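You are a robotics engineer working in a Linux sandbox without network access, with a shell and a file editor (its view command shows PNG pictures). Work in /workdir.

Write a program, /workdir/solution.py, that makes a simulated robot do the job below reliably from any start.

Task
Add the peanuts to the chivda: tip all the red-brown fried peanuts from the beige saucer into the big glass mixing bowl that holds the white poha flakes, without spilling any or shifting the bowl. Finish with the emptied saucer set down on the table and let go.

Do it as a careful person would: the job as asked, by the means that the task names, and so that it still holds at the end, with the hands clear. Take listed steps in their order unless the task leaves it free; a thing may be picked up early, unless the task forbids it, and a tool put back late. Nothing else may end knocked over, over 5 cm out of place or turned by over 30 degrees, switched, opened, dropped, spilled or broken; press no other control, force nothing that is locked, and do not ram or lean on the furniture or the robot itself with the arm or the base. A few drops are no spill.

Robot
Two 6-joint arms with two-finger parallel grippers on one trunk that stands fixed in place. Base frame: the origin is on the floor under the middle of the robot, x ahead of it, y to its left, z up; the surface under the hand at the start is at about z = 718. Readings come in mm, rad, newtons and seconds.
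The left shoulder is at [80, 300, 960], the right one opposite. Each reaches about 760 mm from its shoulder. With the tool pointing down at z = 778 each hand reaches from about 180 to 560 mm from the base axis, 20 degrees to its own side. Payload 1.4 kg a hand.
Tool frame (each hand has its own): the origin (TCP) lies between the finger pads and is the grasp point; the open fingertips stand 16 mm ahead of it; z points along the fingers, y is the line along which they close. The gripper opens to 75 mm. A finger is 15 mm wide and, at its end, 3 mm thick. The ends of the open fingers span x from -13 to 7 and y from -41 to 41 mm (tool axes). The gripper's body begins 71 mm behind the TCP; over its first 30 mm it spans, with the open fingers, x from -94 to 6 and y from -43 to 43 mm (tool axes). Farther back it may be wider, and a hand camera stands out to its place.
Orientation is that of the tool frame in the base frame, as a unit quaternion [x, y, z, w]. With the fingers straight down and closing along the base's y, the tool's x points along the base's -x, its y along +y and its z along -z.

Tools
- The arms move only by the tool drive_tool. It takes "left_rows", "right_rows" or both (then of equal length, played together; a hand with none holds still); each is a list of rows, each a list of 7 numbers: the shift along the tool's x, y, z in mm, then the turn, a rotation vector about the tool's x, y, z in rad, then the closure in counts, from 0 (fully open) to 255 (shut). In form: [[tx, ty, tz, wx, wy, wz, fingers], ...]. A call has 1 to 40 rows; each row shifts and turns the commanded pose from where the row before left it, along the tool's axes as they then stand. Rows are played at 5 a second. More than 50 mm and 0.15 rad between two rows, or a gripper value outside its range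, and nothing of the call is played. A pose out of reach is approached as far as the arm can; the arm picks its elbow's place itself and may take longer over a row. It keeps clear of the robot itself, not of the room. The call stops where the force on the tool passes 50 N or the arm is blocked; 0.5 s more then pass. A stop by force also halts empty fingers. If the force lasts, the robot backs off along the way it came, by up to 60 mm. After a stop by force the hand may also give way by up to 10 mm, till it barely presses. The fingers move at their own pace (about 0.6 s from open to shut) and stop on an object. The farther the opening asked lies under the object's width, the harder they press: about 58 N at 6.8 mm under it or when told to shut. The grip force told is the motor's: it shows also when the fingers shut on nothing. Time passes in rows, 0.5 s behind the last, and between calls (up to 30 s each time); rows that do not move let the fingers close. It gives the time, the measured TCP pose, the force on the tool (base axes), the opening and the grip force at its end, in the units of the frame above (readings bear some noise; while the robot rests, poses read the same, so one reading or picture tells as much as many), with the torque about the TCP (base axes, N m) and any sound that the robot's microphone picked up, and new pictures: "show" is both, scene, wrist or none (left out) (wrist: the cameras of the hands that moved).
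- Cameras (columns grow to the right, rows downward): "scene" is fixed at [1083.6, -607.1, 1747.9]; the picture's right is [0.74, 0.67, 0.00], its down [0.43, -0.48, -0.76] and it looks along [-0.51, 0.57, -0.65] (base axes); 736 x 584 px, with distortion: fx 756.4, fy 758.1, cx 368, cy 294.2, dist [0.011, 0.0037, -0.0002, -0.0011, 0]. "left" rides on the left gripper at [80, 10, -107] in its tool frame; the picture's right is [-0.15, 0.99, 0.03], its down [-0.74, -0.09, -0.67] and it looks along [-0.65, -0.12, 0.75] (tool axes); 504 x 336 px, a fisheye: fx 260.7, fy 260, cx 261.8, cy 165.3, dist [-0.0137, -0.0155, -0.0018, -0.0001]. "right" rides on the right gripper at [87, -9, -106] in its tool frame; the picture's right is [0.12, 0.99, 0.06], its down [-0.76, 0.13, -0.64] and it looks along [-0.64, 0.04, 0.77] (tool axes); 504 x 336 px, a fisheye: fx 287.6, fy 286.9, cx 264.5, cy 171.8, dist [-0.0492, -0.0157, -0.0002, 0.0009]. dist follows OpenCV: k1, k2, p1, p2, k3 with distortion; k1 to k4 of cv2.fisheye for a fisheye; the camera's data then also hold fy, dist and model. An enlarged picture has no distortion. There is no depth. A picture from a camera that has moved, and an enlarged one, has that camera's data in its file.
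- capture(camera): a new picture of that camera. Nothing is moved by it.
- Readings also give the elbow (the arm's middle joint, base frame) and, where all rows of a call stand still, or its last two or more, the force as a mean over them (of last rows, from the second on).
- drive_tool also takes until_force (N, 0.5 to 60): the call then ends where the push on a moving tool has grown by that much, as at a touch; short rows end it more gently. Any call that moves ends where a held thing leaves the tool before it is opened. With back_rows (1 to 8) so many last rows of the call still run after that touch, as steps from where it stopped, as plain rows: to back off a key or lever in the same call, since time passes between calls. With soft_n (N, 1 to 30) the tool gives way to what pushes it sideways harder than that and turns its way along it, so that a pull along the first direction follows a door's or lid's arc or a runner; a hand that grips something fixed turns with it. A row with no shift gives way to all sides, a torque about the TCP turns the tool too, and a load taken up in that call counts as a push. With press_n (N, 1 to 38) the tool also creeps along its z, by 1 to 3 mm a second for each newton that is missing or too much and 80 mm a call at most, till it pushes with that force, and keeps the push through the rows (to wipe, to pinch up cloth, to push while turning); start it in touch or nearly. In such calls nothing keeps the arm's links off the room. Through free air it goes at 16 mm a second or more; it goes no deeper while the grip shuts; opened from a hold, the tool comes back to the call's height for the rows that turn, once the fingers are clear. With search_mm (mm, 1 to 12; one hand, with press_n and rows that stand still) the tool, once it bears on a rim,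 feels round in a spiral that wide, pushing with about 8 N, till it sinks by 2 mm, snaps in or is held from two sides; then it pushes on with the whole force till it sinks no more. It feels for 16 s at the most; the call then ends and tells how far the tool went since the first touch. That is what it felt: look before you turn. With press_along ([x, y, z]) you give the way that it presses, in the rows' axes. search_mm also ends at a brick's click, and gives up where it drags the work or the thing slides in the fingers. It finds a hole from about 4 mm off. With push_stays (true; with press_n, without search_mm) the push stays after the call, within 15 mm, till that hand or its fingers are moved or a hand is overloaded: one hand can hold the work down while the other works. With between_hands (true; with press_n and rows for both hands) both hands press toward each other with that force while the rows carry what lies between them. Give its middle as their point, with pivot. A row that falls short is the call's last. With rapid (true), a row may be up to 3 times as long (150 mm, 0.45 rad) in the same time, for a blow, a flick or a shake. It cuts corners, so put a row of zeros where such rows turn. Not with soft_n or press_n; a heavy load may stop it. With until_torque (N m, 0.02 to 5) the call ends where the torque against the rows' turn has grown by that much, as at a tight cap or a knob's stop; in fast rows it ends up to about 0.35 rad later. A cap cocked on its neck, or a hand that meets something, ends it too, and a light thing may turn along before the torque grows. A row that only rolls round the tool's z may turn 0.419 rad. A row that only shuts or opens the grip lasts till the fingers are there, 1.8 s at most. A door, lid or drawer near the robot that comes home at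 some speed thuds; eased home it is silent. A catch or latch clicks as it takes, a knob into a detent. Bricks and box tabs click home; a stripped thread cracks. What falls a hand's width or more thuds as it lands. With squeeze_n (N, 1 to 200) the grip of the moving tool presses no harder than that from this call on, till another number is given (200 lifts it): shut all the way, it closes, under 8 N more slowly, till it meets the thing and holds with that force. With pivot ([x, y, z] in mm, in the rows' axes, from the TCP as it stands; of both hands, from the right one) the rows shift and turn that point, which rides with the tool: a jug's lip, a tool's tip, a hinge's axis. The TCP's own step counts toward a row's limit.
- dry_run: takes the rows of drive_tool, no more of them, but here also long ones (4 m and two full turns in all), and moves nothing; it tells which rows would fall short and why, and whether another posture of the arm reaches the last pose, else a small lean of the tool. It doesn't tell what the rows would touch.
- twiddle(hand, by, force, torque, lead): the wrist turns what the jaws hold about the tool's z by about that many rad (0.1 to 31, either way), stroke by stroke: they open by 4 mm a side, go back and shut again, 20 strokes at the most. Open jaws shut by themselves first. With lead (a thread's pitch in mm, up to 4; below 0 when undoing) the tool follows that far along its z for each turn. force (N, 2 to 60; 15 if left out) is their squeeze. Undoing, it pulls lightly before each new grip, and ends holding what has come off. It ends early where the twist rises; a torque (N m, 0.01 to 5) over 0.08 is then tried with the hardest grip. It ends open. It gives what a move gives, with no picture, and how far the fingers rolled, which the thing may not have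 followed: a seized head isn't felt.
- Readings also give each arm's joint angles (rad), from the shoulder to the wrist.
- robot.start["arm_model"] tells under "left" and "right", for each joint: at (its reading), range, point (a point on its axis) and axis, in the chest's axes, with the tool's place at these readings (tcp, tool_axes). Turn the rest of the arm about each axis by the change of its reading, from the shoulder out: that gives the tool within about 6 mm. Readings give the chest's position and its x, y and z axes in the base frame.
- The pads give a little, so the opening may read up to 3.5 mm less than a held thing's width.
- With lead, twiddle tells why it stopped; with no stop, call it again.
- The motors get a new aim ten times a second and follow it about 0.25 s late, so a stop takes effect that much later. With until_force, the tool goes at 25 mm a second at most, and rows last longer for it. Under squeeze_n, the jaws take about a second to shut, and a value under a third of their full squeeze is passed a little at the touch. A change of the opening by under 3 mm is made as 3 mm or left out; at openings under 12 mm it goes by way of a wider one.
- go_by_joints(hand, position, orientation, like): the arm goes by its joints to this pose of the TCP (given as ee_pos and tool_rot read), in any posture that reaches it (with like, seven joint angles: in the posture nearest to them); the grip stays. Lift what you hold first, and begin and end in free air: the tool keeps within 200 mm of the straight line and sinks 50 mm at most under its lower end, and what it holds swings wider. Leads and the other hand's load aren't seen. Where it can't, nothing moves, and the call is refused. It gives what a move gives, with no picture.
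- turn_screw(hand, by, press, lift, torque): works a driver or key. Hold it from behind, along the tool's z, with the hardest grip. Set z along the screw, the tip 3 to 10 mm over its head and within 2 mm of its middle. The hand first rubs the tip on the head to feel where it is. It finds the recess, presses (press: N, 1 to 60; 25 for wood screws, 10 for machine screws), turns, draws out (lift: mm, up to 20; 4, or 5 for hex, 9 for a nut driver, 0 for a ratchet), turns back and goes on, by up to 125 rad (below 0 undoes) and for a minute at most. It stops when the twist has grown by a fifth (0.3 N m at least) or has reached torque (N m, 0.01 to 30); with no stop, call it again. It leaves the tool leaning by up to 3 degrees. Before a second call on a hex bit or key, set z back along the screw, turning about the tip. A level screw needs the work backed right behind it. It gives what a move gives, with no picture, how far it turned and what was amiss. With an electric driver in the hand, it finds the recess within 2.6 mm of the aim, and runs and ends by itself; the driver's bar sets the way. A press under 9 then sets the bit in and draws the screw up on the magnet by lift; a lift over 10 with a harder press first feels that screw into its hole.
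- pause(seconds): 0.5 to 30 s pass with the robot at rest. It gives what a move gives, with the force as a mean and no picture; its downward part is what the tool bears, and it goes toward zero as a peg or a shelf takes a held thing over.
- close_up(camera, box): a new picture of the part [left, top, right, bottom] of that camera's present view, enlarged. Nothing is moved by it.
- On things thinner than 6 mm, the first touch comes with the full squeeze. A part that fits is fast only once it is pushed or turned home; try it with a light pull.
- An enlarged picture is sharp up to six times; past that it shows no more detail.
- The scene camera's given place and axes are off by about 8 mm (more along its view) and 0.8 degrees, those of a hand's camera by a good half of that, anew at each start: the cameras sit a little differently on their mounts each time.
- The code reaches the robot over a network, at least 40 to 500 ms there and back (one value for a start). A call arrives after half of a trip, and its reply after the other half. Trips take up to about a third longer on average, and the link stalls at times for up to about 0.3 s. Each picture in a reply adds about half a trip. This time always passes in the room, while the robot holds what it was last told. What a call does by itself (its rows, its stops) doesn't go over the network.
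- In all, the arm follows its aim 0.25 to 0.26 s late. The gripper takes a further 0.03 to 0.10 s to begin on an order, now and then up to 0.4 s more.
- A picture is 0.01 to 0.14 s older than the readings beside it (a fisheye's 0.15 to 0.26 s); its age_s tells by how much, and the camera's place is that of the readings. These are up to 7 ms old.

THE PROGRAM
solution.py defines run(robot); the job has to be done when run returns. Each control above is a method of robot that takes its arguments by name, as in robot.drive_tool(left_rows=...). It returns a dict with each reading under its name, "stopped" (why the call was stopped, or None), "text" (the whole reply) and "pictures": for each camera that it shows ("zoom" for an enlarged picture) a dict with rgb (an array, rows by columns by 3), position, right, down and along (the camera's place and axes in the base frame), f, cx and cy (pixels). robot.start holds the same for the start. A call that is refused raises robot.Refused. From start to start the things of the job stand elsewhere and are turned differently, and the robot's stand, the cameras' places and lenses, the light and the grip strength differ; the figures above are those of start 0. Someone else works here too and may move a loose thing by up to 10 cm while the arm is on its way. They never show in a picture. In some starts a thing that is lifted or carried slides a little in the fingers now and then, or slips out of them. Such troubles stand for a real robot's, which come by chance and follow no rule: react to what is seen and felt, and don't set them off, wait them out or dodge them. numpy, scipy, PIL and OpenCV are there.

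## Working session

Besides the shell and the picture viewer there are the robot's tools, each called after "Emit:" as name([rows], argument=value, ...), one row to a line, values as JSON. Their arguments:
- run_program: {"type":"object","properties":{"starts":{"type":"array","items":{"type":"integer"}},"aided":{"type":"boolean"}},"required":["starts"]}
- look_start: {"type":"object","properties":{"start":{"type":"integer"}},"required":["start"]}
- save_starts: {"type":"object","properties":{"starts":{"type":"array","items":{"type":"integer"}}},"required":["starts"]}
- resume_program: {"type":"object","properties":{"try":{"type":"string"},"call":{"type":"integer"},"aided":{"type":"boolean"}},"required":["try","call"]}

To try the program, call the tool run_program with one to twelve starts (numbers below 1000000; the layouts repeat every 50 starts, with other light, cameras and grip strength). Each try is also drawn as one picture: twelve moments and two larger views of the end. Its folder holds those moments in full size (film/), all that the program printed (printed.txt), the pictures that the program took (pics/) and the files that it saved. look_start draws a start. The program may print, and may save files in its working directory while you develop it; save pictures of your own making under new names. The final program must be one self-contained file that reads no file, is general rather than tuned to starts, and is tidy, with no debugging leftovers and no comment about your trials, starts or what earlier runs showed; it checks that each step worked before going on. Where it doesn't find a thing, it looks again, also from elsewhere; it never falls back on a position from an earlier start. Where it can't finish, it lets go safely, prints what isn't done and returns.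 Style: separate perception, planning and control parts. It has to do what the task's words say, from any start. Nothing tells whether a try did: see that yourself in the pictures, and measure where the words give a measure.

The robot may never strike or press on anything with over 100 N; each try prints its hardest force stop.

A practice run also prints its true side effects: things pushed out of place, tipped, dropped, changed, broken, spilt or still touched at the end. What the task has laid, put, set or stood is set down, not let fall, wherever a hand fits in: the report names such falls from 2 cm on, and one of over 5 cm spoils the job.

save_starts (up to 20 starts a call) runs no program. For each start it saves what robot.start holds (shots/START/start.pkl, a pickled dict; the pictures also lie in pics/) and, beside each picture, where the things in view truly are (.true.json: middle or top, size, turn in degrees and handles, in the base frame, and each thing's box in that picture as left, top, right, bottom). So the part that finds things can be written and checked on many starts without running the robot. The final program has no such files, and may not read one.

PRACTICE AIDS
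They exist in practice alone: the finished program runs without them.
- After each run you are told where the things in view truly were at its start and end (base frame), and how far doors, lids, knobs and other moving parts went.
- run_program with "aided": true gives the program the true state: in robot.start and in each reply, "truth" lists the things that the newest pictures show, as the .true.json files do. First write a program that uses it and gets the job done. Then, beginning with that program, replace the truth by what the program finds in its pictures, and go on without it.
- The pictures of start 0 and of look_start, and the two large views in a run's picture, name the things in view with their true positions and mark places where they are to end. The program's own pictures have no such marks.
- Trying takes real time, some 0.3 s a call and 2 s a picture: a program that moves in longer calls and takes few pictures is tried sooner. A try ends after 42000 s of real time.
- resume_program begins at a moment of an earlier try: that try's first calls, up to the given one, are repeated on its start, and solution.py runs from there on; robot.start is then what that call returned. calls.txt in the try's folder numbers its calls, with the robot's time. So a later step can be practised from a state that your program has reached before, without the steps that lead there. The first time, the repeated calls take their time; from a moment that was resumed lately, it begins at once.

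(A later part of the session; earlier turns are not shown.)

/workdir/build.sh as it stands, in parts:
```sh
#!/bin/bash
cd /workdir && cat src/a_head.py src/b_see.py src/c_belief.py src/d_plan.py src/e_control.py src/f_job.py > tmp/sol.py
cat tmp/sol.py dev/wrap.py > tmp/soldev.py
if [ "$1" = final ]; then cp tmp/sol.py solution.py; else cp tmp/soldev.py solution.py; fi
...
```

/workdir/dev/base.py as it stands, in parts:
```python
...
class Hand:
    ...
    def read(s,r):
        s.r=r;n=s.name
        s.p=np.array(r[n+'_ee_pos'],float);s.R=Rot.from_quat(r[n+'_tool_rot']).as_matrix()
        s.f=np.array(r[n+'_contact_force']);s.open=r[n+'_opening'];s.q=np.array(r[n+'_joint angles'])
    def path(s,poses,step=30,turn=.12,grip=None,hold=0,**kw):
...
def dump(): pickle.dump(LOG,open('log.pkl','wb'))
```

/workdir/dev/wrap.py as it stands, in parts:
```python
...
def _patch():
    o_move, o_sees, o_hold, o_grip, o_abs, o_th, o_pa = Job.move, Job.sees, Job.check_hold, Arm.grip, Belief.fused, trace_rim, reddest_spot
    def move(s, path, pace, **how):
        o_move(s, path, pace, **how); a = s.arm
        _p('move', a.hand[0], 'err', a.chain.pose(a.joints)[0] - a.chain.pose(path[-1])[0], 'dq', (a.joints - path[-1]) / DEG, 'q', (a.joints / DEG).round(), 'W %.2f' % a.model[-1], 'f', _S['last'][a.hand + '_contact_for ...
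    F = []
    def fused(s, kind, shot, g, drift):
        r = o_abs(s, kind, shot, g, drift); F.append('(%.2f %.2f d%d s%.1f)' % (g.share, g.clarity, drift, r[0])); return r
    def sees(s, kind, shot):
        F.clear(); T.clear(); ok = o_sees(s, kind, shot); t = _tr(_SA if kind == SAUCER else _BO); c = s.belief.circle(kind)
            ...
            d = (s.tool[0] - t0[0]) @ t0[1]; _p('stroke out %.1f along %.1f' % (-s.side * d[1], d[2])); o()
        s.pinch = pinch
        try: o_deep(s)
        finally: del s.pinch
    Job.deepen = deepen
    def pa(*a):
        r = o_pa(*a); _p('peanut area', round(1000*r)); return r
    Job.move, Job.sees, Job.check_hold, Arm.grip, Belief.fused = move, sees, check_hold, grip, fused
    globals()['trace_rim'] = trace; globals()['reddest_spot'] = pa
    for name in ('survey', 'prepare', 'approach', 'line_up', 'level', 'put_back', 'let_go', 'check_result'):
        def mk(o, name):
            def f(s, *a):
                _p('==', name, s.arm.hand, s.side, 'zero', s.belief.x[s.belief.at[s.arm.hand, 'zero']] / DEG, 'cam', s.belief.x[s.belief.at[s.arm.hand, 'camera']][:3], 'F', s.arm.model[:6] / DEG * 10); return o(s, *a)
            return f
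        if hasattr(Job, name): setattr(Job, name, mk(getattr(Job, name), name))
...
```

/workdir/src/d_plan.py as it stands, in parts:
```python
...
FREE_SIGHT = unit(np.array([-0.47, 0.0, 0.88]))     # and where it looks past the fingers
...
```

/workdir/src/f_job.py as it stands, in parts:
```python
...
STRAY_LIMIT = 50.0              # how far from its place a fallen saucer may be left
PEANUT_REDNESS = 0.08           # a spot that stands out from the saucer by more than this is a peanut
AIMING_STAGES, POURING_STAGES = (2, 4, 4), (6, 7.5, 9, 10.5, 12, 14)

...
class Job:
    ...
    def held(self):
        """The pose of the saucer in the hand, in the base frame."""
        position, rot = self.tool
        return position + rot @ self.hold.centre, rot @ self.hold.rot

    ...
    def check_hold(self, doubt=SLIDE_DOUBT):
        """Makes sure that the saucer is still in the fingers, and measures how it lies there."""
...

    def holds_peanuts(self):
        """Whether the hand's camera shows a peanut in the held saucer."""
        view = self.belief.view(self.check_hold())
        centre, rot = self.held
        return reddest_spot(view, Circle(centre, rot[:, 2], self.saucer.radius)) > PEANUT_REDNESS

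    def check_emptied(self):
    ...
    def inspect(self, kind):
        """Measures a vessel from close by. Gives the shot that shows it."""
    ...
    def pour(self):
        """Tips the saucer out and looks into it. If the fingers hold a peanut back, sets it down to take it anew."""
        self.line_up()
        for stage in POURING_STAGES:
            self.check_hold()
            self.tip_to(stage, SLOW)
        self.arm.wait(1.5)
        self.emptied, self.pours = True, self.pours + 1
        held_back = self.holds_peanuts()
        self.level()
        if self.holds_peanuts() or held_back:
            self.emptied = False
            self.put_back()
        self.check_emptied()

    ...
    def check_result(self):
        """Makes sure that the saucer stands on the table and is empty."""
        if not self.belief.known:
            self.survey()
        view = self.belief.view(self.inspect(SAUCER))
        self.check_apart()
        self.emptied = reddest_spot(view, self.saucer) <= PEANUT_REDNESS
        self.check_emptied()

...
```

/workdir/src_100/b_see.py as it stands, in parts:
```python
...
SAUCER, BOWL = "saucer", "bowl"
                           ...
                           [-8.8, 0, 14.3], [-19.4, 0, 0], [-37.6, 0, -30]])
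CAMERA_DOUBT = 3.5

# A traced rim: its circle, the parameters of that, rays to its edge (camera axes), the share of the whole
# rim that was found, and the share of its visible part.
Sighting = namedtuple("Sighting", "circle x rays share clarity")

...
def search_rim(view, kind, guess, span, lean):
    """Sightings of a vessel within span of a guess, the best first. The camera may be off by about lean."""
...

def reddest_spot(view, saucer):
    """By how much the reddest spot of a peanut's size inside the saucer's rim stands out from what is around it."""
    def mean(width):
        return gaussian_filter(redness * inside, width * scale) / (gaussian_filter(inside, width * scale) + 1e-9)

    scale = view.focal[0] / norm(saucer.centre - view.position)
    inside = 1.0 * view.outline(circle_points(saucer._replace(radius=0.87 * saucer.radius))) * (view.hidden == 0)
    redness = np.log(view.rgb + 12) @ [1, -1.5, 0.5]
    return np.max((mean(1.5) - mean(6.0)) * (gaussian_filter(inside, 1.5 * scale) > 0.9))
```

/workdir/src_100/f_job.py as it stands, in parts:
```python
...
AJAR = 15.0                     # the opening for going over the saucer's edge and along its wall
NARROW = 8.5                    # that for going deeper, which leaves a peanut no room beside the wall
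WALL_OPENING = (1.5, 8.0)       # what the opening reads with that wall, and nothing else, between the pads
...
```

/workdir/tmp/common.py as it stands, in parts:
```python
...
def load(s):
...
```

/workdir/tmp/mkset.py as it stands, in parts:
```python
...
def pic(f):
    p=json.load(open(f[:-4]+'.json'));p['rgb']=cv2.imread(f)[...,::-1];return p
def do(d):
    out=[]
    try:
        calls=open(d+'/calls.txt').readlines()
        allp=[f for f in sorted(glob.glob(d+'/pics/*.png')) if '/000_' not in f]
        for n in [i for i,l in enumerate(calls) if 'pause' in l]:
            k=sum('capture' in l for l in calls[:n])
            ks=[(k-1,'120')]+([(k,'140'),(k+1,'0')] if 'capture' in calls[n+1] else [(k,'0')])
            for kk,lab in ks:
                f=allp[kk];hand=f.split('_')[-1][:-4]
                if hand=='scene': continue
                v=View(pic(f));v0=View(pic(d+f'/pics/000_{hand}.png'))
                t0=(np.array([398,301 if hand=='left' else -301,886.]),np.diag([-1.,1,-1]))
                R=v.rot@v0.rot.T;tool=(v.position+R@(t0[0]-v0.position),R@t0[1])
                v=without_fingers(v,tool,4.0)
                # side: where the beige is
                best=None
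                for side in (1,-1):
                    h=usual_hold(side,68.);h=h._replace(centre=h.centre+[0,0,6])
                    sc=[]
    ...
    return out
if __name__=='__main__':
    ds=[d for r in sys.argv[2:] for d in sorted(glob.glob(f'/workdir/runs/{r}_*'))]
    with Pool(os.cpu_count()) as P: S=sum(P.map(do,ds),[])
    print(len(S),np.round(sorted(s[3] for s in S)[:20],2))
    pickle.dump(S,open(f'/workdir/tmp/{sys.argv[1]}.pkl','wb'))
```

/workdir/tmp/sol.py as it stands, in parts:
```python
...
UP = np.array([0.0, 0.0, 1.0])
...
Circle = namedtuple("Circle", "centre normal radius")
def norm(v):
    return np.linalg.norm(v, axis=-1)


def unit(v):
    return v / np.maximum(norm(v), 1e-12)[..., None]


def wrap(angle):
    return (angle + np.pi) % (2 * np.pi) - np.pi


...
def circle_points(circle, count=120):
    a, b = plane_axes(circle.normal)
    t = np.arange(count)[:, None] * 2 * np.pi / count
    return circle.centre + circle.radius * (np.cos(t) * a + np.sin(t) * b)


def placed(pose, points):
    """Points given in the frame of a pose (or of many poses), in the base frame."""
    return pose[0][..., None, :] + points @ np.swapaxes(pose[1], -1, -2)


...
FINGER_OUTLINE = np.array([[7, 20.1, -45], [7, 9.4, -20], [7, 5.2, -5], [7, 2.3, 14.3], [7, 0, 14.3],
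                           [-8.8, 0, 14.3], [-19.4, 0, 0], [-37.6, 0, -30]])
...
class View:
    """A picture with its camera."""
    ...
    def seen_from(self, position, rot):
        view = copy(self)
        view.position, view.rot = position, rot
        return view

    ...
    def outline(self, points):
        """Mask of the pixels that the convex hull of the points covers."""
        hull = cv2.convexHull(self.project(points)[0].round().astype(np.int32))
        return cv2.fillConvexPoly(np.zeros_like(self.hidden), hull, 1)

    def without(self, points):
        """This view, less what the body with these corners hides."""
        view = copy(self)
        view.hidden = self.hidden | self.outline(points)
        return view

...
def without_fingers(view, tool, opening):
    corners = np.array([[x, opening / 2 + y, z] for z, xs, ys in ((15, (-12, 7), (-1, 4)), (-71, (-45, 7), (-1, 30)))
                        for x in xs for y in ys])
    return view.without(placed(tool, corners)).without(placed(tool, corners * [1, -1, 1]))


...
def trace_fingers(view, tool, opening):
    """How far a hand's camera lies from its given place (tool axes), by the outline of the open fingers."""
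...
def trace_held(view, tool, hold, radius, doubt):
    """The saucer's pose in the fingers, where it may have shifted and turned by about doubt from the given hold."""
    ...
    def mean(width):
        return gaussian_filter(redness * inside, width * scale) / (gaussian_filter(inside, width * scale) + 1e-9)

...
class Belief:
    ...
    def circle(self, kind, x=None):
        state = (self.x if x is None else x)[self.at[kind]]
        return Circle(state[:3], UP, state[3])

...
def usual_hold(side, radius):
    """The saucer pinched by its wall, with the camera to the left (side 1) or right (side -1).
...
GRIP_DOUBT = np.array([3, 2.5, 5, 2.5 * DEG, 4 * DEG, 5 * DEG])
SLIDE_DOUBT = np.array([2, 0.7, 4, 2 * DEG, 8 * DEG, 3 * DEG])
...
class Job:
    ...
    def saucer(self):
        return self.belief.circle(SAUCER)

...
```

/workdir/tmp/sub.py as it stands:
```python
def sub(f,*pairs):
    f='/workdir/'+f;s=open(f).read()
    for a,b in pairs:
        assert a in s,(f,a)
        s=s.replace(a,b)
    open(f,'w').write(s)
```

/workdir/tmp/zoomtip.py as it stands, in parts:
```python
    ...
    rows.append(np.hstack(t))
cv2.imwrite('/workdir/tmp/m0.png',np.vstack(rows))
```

View /workdir/tmp/m2.png

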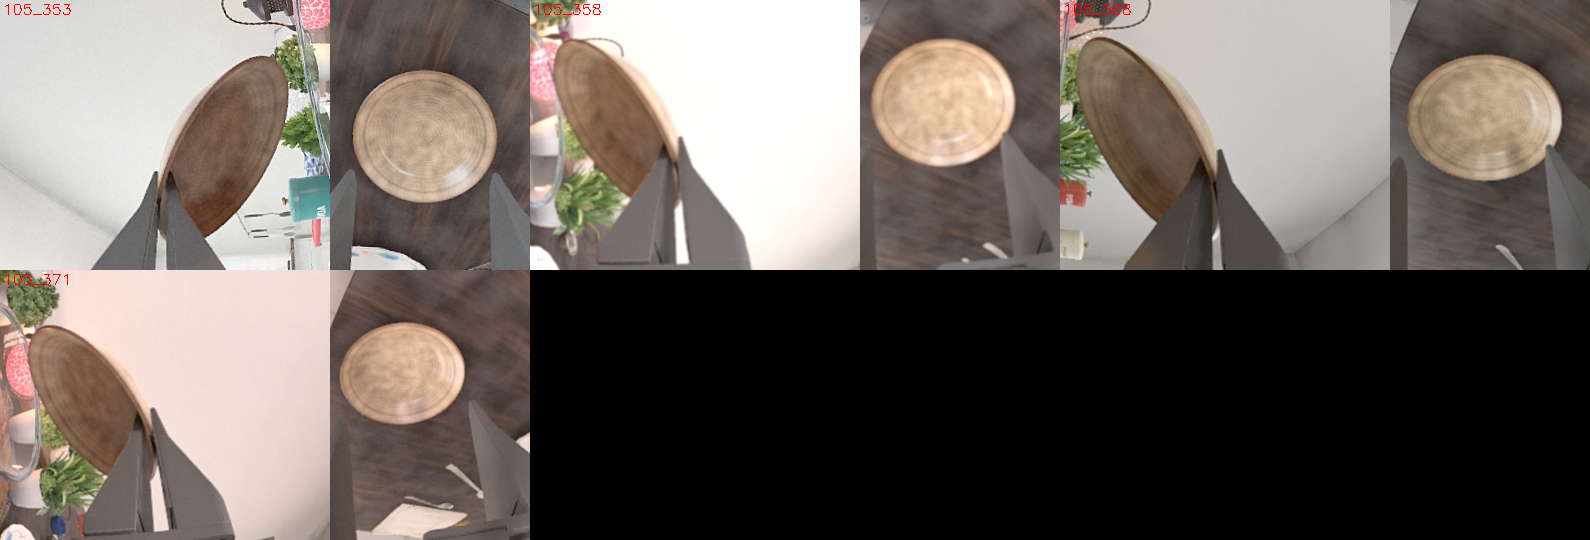

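```bash
cd /workdir && cp -r src src_105 && cat > tmp/mkset2.py <<'EOF'
import sys;sys.path.insert(0,'/workdir/tmp')
import glob,json,pickle,cv2,numpy as np,os,re
import sol
from sol import *
from mkset import pic
from multiprocessing import Pool
def do(d):
    out=[]
    try:
        calls=open(d+'/calls.txt').readlines()
        allp=[f for f in sorted(glob.glob(d+'/pics/*.png')) if '/000_' not in f]
        for j,n in enumerate([i for i,l in enumerate(calls) if 'pause' in l]):
            k=sum('capture' in l for l in calls[:n])
            ks=[(k-1,120),(k-2,105),(k-3,90)]+([(k,140),(k+1,0)] if 'capture' in calls[n+1] else [(k,0)])
            hand=allp[k-1].split('_')[-1][:-4];v0=View(pic(d+f'/pics/000_{hand}.png'));t0=(np.array([398,301 if hand=='left' else -301,886.]),np.diag([-1.,1,-1]))
            def tool(v): R=v.rot@v0.rot.T;return (v.position+R@(t0[0]-v0.position),R@t0[1])
            W=[f for f in allp if hand in f];sh=[trace_fingers(ve,tool(ve),75.) for ve in (View(pic(W[0])),View(pic(W[1])))];sh=np.mean([s for s in sh if s is not None],0)
            h=None
            for kk,lab in ks:
                v=View(pic(allp[kk]));t=tool(v);v=v.seen_from(v.position+t[1]@sh,v.rot);vm=without_fingers(v,t,4.3)
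                if h is None:
                    best=None
                    for side in (1,-1):
                        g=usual_hold(side,69.);g=g._replace(centre=g.centre+[0,0,4]);sc=[];o=sol.fit_outline
                        def fo(*a):
                            r=o(*a);sc.append(r[1]);return r
                        sol.fit_outline=fo
                        for _ in range(3): g=trace_held(vm,t,g,69.,GRIP_DOUBT*1.2)
                        sol.fit_outline=o
                        if best is None or sc[-1]>best[0]: best=(sc[-1],g)
                    h=best[1]
                g=trace_held(vm,t,h,69.,SLIDE_DOUBT)
                v.rgb=v.rgb.astype(np.float16)
                out.append((d.split('/')[-1].replace('start','')+f':{j}',lab,v,t,Circle(t[0]+t[1]@g.centre,(t[1]@g.rot)[:,2],69.)))
    except Exception as e: print(d,repr(e))
    return out
if __name__=='__main__':
    ds=[d for r in sys.argv[2:] for d in sorted(glob.glob(f'/workdir/runs/{r}_*'))]
    with Pool(2) as P: S=sum(P.map(do,ds),[])
    print(len(S));pickle.dump(S,open(f'/workdir/tmp/{sys.argv[1]}.pkl','wb'))
EOF
rm tmp/tset*.pkl; time OMP_NUM_THREADS=1 python3 tmp/mkset2.py uset 070 082 088 089 095 098 099 100 101 103 105
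```

```text
405
numpy/_core/fromnumeric.py:3860: RuntimeWarning: Mean of empty slice.
  return _methods._mean(a, axis=axis, dtype=dtype,
numpy/_core/_methods.py:144: RuntimeWarning: invalid value encountered in scalar divide
  ret = ret.dtype.type(ret / rcount)

real	1m19.137s
user	2m31.889s
sys	0m1.977s
```

```bash
cd /workdir && cat > tmp/det3.py <<'EOF'
import sys;sys.path.insert(0,'/workdir/tmp')
import pickle,cv2,numpy as np
from sol import *
S=sum([pickle.load(open(f'/workdir/tmp/{n}.pkl','rb')) for n in sys.argv[1:]],[])
POS={'099_353:0','098_353:0','098_348:0','095_237:0','103_368:0','103_371:0'}
def tight(view,tool,opening,m=1.0):
    o=FINGER_OUTLINE
    for sign in (1,-1):
        for z0,z1 in ((14.3+m,-5),(-5,-20),(-20,-45)):
            pts=[[x,sign*(opening/2+y),z] for z in (z0,z1) for x in (7+m,np.interp(z,[-45,-30,0,14.3],[-46,-37.6,-19.4,-8.8])) for y in (-m,m+np.interp(z,o[:4,2],o[:4,1]))]
            view=view.without(placed(tool,np.array(pts)))
    return view
def feats(view,saucer,a=1.5,b=6.):
    inside=(view.outline(circle_points(saucer._replace(radius=.87*saucer.radius)))*(view.hidden==0)).astype(np.float32)
    ppm=view.focal[0]/norm(saucer.centre-view.position)
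    L=np.log(view.rgb+12)
    g=lambda im,w:cv2.GaussianBlur(im,(0,0),w*ppm)
    def mean(w): return g(L*inside[...,None],w)/(g(inside,w)[...,None]+1e-9)
    return (mean(a)-mean(b))*(g(inside,a)>0.8)[...,None]
if __name__=='__main__':
    F={'red':[1,-1.5,.5],'rg':[1,-1,0],'rb':[1,0,-1],'dark':[-.33,-.34,-.33],'mix':[.7,-1.3,0],'mix2':[1,-1.4,.1]}
    R=[]
    for n,lab,v,t,c in S:
        v.rgb=v.rgb.astype(np.float32);v=tight(v,t,4.3);D=feats(v,c)
        R.append((n,lab,{k:(D@np.float32(w)).max() for k,w in F.items()}))
    for k in F:
        print('==',k)
        for lab in (90,105,120,140,0):
            N=sorted([(r[2][k],r[0]) for r in R if r[1]==lab and r[0] not in POS])[::-1]
            print(lab,'pos',*['%s %d'%(r[0][4:7],1000*r[2][k]) for r in R if r[1]==lab and r[0] in POS],'| neg',*['%s %d'%(n[:7],1000*s) for s,n in N[:4]],'med %d'%(1000*N[len(N)//2][0]))
EOF
python3 tmp/det3.py uset
```

```text
== red
90 pos 237 95 348 163 353 24 353 21 368 177 371 112 | neg 088_334 331 088_340 244 088_336 219 100_356 215 med 88
105 pos 237 100 348 179 353 249 353 198 368 143 371 95 | neg 098_352 220 100_356 193 095_326 174 088_333 155 med 21
120 pos 237 110 348 151 353 223 353 243 368 85 371 81 | neg 103_363 100 101_353 57 105_353 50 099_353 49 med 27
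140 pos 353 221 368 109 371 58 | neg 100_353 61 103_369 58 101_353 56 099_353 55 med 34
0 pos 237 11 348 10 353 14 353 15 368 11 371 11 | neg 098_342 21 070_302 20 082_235 18 103_370 18 med 12
== rg
90 pos 237 110 348 187 353 37 353 27 368 182 371 113 | neg 088_334 315 103_367 231 098_344 224 088_336 219 med 100
105 pos 237 108 348 240 353 230 353 183 368 117 371 109 | neg 098_352 241 095_326 223 082_323 196 100_356 195 med 31
120 pos 237 138 348 200 353 212 353 232 368 72 371 120 | neg 103_363 136 098_342 56 099_346 56 082_320 56 med 37
140 pos 353 199 368 104 371 68 | neg 101_353 80 103_367 79 099_353 71 100_353 70 med 51
0 pos 237 9 348 16 353 16 353 18 368 9 371 10 | neg 098_342 37 088_333 25 088_334 24 082_326 23 med 13
== rb
90 pos 237 160 348 255 353 64 353 56 368 324 371 239 | neg 082_323 378 098_346 357 103_370 349 095_326 348 med 96
105 pos 237 145 348 388 353 199 353 215 368 71 371 168 | neg 082_323 461 095_326 349 088_338 340 098_352 282 med 64
120 pos 237 221 348 320 353 196 353 222 368 75 371 211 | neg 103_363 226 099_348 118 082_325 105 100_348 104 med 71
140 pos 353 169 368 101 371 100 | neg 103_367 167 103_366 139 099_353 137 101_353 129 med 82
0 pos 237 21 348 30 353 26 353 30 368 19 371 19 | neg 098_342 78 082_326 60 088_334 54 103_367 47 med 25
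== dark
90 pos 237 517 348 471 353 198 353 168 368 737 371 609 | neg 070_307 730 105_368 720 089_326 692 098_342 653 med 232
105 pos 237 380 348 445 353 619 353 636 368 383 371 577 | neg 098_352 613 082_323 556 095_326 539 100_356 533 med 170
120 pos 237 309 348 309 353 345 353 411 368 247 371 449 | neg 103_363 375 088_335 223 082_237 223 105_368 222 med 168
140 pos 353 188 368 259 371 249 | neg 103_366 264 103_369 236 103_363 224 105_353 210 med 153
0 pos 237 156 348 132 353 145 353 150 368 142 371 115 | neg 100_356 170 082_235 166 098_347 152 070_31: 151 med 127
== mix
90 pos 237 382 348 425 353 126 353 107 368 570 371 461 | neg 088_334 587 070_307 573 089_326 542 103_367 536 med 240
105 pos 237 297 348 443 353 530 353 526 368 343 371 428 | neg 098_352 574 095_326 491 088_338 430 082_323 408 med 117
120 pos 237 285 348 332 353 396 353 432 368 218 371 358 | neg 103_363 306 082_237 154 100_353 152 099_348 151 med 122
140 pos 353 276 368 251 371 189 | neg 103_366 205 103_369 198 103_363 180 105_353 177 med 125
0 pos 237 101 348 80 353 96 353 99 368 89 371 73 | neg 082_235 111 100_356 110 098_347 103 101_353 99 med 82
== mix2
90 pos 237 249 348 327 353 69 353 66 368 379 371 303 | neg 088_334 493 088_336 409 103_367 404 098_344 395 med 192
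105 pos 237 209 348 360 353 412 353 375 368 252 371 279 | neg 098_352 438 095_326 370 088_338 320 082_323 296 med 74
120 pos 237 221 348 282 353 337 353 366 368 158 371 249 | neg 103_363 217 099_353 104 082_320 104 099_348 103 med 81
140 pos 353 268 368 194 371 132 | neg 103_369 140 103_366 139 103_367 130 105_353 128 med 89
0 pos 237 56 348 41 353 55 353 55 368 50 371 39 | neg 098_342 69 082_235 64 100_356 61 098_347 61 med 46
```

```bash
cd /workdir && cat > tmp/det4.py <<'EOF'
from det3 import *
R=[]
for n,lab,v,t,c in S:
    if lab not in (105,120,140): continue
    v.rgb=v.rgb.astype(np.float32);v=tight(v,t,4.3);k=feats(v,c)@np.float32([1,-1.4,.1]);R.append((k.max(),n,lab,v,*np.unravel_index(k.argmax(),k.shape)))
R.sort(key=lambda r:-r[0]);t=[]
for k,n,lab,v,y,x in [r for r in R if r[2]==105 and r[1] not in POS][:3]+[r for r in R if r[2]==120 and r[1] not in POS][:3]+[r for r in R if r[2]==140][1:7]:
    im=(255*(v.rgb[...,::-1]/255)**.6).astype(np.uint8).copy();cv2.circle(im,(int(x),int(y)),16,(0,255,0),1);cv2.drawContours(im,cv2.findContours(v.hidden,cv2.RETR_LIST,1)[0],-1,(255,100,0),1)
    t.append(cv2.putText(im[0:260,125:395].copy(),n+' %d %.3f'%(lab,k),(2,14),0,.5,(0,0,255)))
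cv2.imwrite('/workdir/tmp/m0.png',np.vstack([np.hstack(t[i:i+6]) for i in range(0,12,6)]))
EOF
cd tmp && python3 det4.py uset
```

```text
(no output)
```

View /workdir/tmp/m0.png

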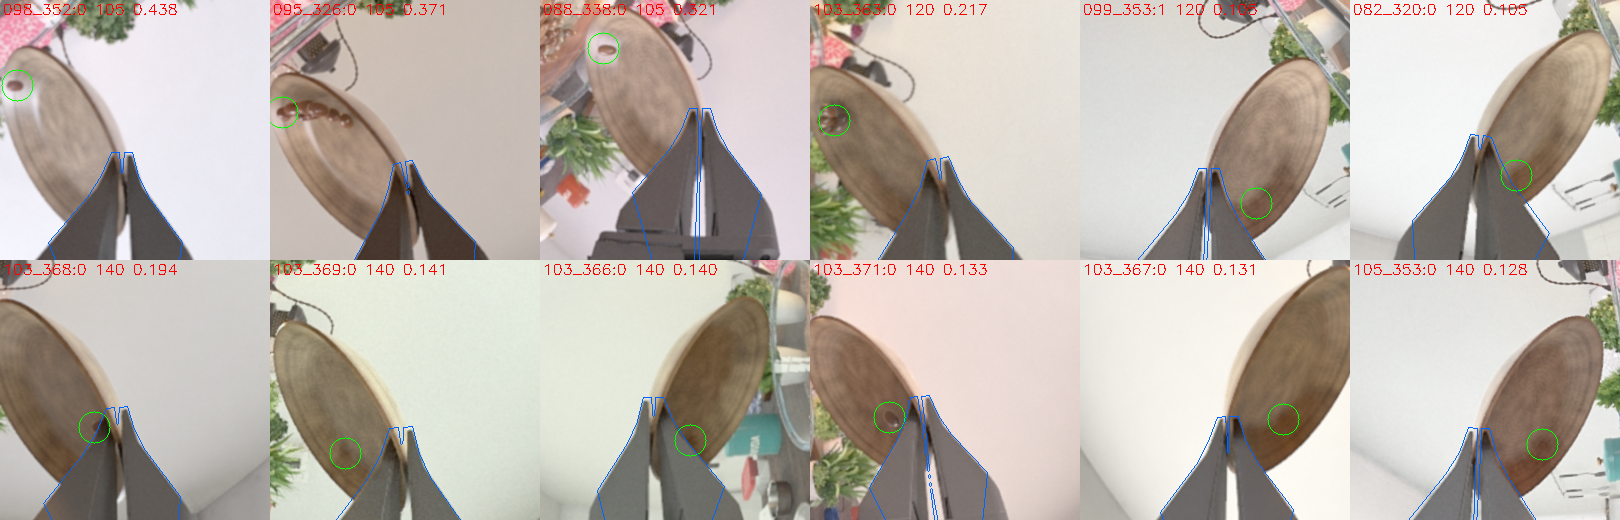

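```bash
cd /workdir && cat > tmp/det5.py <<'EOF'
from det3 import *
R=[]
for n,lab,v,t,c in S:
    if lab not in (90,105,120): continue
    v.rgb=v.rgb.astype(np.float32);v=tight(v,t,4.3);k=feats(v,c)@np.float32([1,-1.4,.1])
    tip=placed(t,np.array([[-2,0,14.]]))[0];k=k*v.outline(circle_points(Circle(tip,unit(tip-v.position),28.)))
    R.append((k.max(),n,lab,v,*np.unravel_index(k.argmax(),k.shape)))
R.sort(key=lambda r:-r[0]);t=[]
for lab in (90,105,120):
    N=[r for r in R if r[2]==lab and r[1] not in POS]
    print(lab,'pos',*['%s %d'%(r[1][4:7],1000*r[0]) for r in R if r[2]==lab and r[1] in POS],'| neg',*['%s %d'%(r[1][:7],1000*r[0]) for r in N[:8]],'med %d'%(1000*N[len(N)//2][0]),len(N))
    for k,n,lab,v,y,x in N[:6]:
        im=(255*(v.rgb[...,::-1]/255)**.6).astype(np.uint8).copy();cv2.circle(im,(int(x),int(y)),16,(0,255,0),1)
        t.append(cv2.putText(cv2.resize(im[max(y-50,0):y+50,x-65:x+65],(260,200),interpolation=cv2.INTER_CUBIC),n+' %d %.3f'%(lab,k),(2,14),0,.5,(0,0,255)))
cv2.imwrite('/workdir/tmp/m0.png',np.vstack([np.hstack(t[i:i+6]) for i in range(0,18,6)]))
EOF
cd tmp && python3 det5.py uset
```

```text
90 pos 348 327 371 303 368 280 237 249 353 66 353 65 | neg 070_303 93 082_320 88 095_31: 80 088_331 77 100_353 76 088_340 73 088_339 72 103_370 70 med 48 87
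105 pos 353 412 353 375 348 360 371 279 368 252 237 209 | neg 103_366 95 099_346 90 100_357 87 100_346 86 100_353 85 099_346 84 070_16: 84 088_335 83 med 54 87
120 pos 353 366 353 337 348 282 371 249 237 221 368 158 | neg 099_353 104 082_320 104 099_348 103 100_353 100 088_340 98 099_346 97 103_370 96 070_303 95 med 67 87
```

View /workdir/tmp/m0.png

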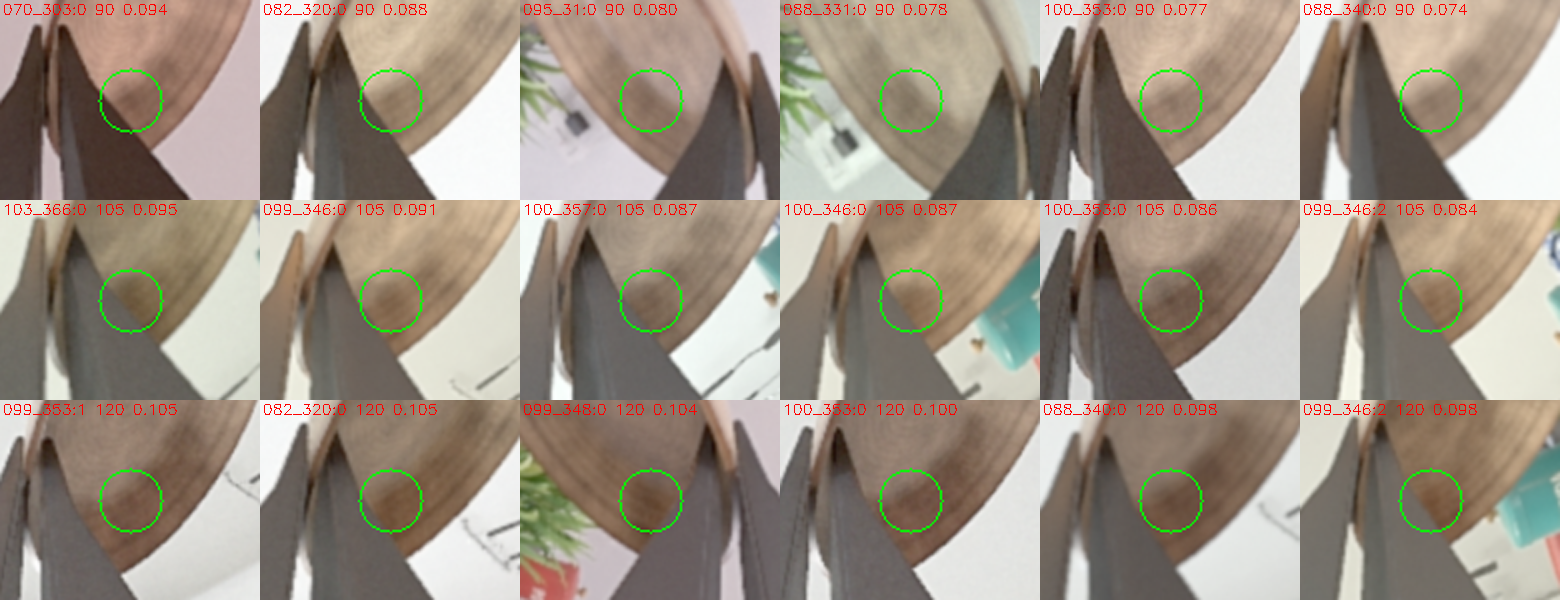

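```bash
cd /workdir && cp src_100/*.py src/ && cat > tmp/e5.py <<'EOF'
import sys; sys.path.insert(0,'tmp')
from sub import sub
s=open('src/b_see.py').read()
s=s[:s.index('def reddest_spot')]+'''def finger_mask(view, tool, opening):
    """The pixels that the fingers cover, with a millimetre to spare."""
    corners = np.array([[[x, opening / 2 + y, z] for x in (edge, 8) for y in (-1, thickness + 1)]
                        for z, edge, thickness in FINGER_SECTIONS])
    return np.any([view.outline(placed(tool, corners[i:i + 2].reshape(-1, 3) * [1, side, 1]))
                   for i in range(len(corners) - 1) for side in (1, -1)], 0)


def peanut_contrast(view, saucer, tool, opening, reach=None):
    """By how much the darkest and reddest spot in the saucer stands out; with reach, only that near the fingertips."""
    def mean(width):
        return gaussian_filter(shade * inside, width * scale) / (gaussian_filter(inside, width * scale) + 1e-9)

    scale = view.focal[0] / norm(saucer.centre - view.position)
    inside = 1.0 * view.outline(circle_points(saucer._replace(radius=0.87 * saucer.radius)))
    inside *= ~finger_mask(view, tool, opening)
    shade = np.log(view.rgb + 12) @ [1, -1.4, 0.1]
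    contrast = (mean(1.5) - mean(6.0)) * (gaussian_filter(inside, 1.5 * scale) > 0.8)
    if reach:
        tips = tool[0] + FINGER_SECTIONS[0][0] * tool[1][:, 2]
        contrast *= view.outline(circle_points(Circle(tips, unit(tips - view.position), reach)))
    return contrast.max()


'''
open('src/b_see.py','w').write(s)
sub('src/b_see.py',('CAMERA_DOUBT = 3.5\n','''CAMERA_DOUBT = 3.5

# A finger from its tip back, in the tool frame: z, the x of its far edge, and its thickness.
FINGER_SECTIONS = ((15.3, -8.8, 2.3), (-5, -22.4, 5.2), (-20, -31.5, 9.4), (-45, -46, 20.1))
'''))
sub('src/f_job.py',
('PEANUT_REDNESS = 0.08           # a spot that stands out from the saucer by more than this is a peanut\n',
 'PEANUT_CONTRAST = 0.14          # a spot that stands out from the saucer by more than this is a peanut\n'
 'FINGER_REACH = 28.0             # how near the fingertips a peanut that they hold back is looked for\n'
 'STEEP_STAGE = 10                # the stage of the tipping by which loose peanuts have rolled away from there\n'),
('# that for going deeper, which leaves a peanut no room beside the wall','# that for going deeper, which leaves a peanut little room beside the wall'),
('''    def holds_peanuts(self):
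        """Whether the hand's camera shows a peanut in the held saucer."""
        view = self.belief.view(self.check_hold())
        centre, rot = self.held
        return reddest_spot(view, Circle(centre, rot[:, 2], self.saucer.radius)) > PEANUT_REDNESS
''','''    def shows_peanut(self, shot, reach=None):
        """Whether a shot of the hand's camera shows a peanut in the saucer, be it held or standing."""
        rim = Circle(self.held[0], self.held[1][:, 2], self.saucer.radius) if self.hold else self.saucer
        return peanut_contrast(self.belief.view(shot), rim, self.tool, self.arm.opening, reach) > PEANUT_CONTRAST
'''),
('''        for stage in POURING_STAGES:
            self.check_hold()
''','''        held_back = False
        for stage in POURING_STAGES:
            shot = self.check_hold()
            held_back |= self.tipping.stage >= STEEP_STAGE and self.shows_peanut(shot, FINGER_REACH)
'''),
('''        held_back = self.holds_peanuts()
''',''),
('if self.holds_peanuts() or held_back:','if self.shows_peanut(self.check_hold()) or held_back:'),
('        view = self.belief.view(self.inspect(SAUCER))\n','        shot = self.inspect(SAUCER)\n'),
('self.emptied = reddest_spot(view, self.saucer) <= PEANUT_REDNESS','self.emptied = not self.shows_peanut(shot)'))
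sub('dev/wrap.py',('trace_rim, reddest_spot','trace_rim, peanut_contrast'),("globals()['reddest_spot']","globals()['peanut_contrast']"))
EOF
python3 tmp/e5.py && ./build.sh && cat > tmp/det6.py <<'EOF'
from det3 import *
import glob
from mkset import pic
rng=np.random.default_rng(0)
for jit in (0,2.5):
  R=[]
  for n,lab,v,t,c in S:
    if lab not in (105,120,0): continue
    if np.isnan(v.position).any():
        if lab==0 and not jit: print('uncalibrated',n)
        continue
    v.rgb=v.rgb.astype(np.float32);R.append((peanut_contrast(v,c,(t[0]+jit*rng.normal(size=3),t[1]),4.3,FINGER_REACH if lab else None),n,lab))
  R.sort(key=lambda r:-r[0])
  for lab in (105,120,0):
    N=[r for r in R if r[2]==lab and r[1] not in POS]
    print(jit,lab,'pos',*['%s %d'%(r[1][4:7],1000*r[0]) for r in R if r[2]==lab and r[1] in POS],'| neg',*['%s %d'%(r[1][:7],1000*r[0]) for r in N[:6]],len(N))
R=[]
todo=[(d,-1) for r in ('070','082','088','098','100','103') for d in sorted(glob.glob(f'/workdir/runs/{r}_*'))]
d='/workdir/runs/102_start355';todo.append((d,sum('capture' in l for l in open(d+'/calls.txt').readlines()[:69])-1))
for d,i in todo:
    f=[f for f in sorted(glob.glob(d+'/pics/*.png')) if '/000_' not in f][i];hand=f.split('_')[-1][:-4];v=View(pic(f));v0=View(pic(d+f'/pics/000_{hand}.png'))
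    M=v.rot@v0.rot.T;t=(v.position+M@([398,301 if hand=='left' else -301,886.]-v0.position),M@np.diag([-1.,1,-1]));sh=trace_fingers(v,t,75.)
    if sh is not None: v=v.seen_from(v.position+t[1]@sh,v.rot)
    g=search_rim(without_fingers(v,t,75.),SAUCER,Circle(v.position+270*t[1]@FREE_SIGHT,UP,70.),120,.04)
    if g: R.append((round(1000*peanut_contrast(v,g[0].circle,t,75.)),d[-12:]))
print(len(todo),len(R),sorted(R)[::-1][:8])
EOF
cd tmp && python3 det6.py uset
```

```text
0 105 pos 353 412 353 375 348 360 371 279 368 252 237 209 | neg 103_366 95 099_346 90 100_357 87 100_346 86 100_353 85 099_346 84 87
0 120 pos 353 366 353 337 348 282 371 249 237 221 368 158 | neg 082_320 104 099_348 103 099_353 101 100_353 100 088_340 98 099_346 97 87
0 0 pos 237 56 353 55 353 55 368 50 348 41 371 39 | neg 098_342 69 082_235 64 100_356 61 098_347 61 101_353 57 099_353 55 87
2.5 105 pos 353 411 353 375 348 358 371 279 368 275 237 209 | neg 095_101 248 098_347 186 095_314 186 099_353 178 103_367 171 082_320 163 87
2.5 120 pos 353 349 353 337 348 280 371 249 237 221 368 72 | neg 098_350 184 105_353 181 089_326 171 098_352 156 082_323 150 098_345 149 87
2.5 0 pos 237 92 353 69 348 64 353 55 368 50 371 43 | neg 103_370 108 088_334 86 088_330 83 088_333 77 100_348 73 095_337 70 87
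69 69 [(187, '102_start355'), (73, '098_start345'), (73, '098_start342'), (72, '088_start336'), (70, '082_start326'), (70, '070_start312'), (69, '088_start341'), (67, '103_start362')]
```

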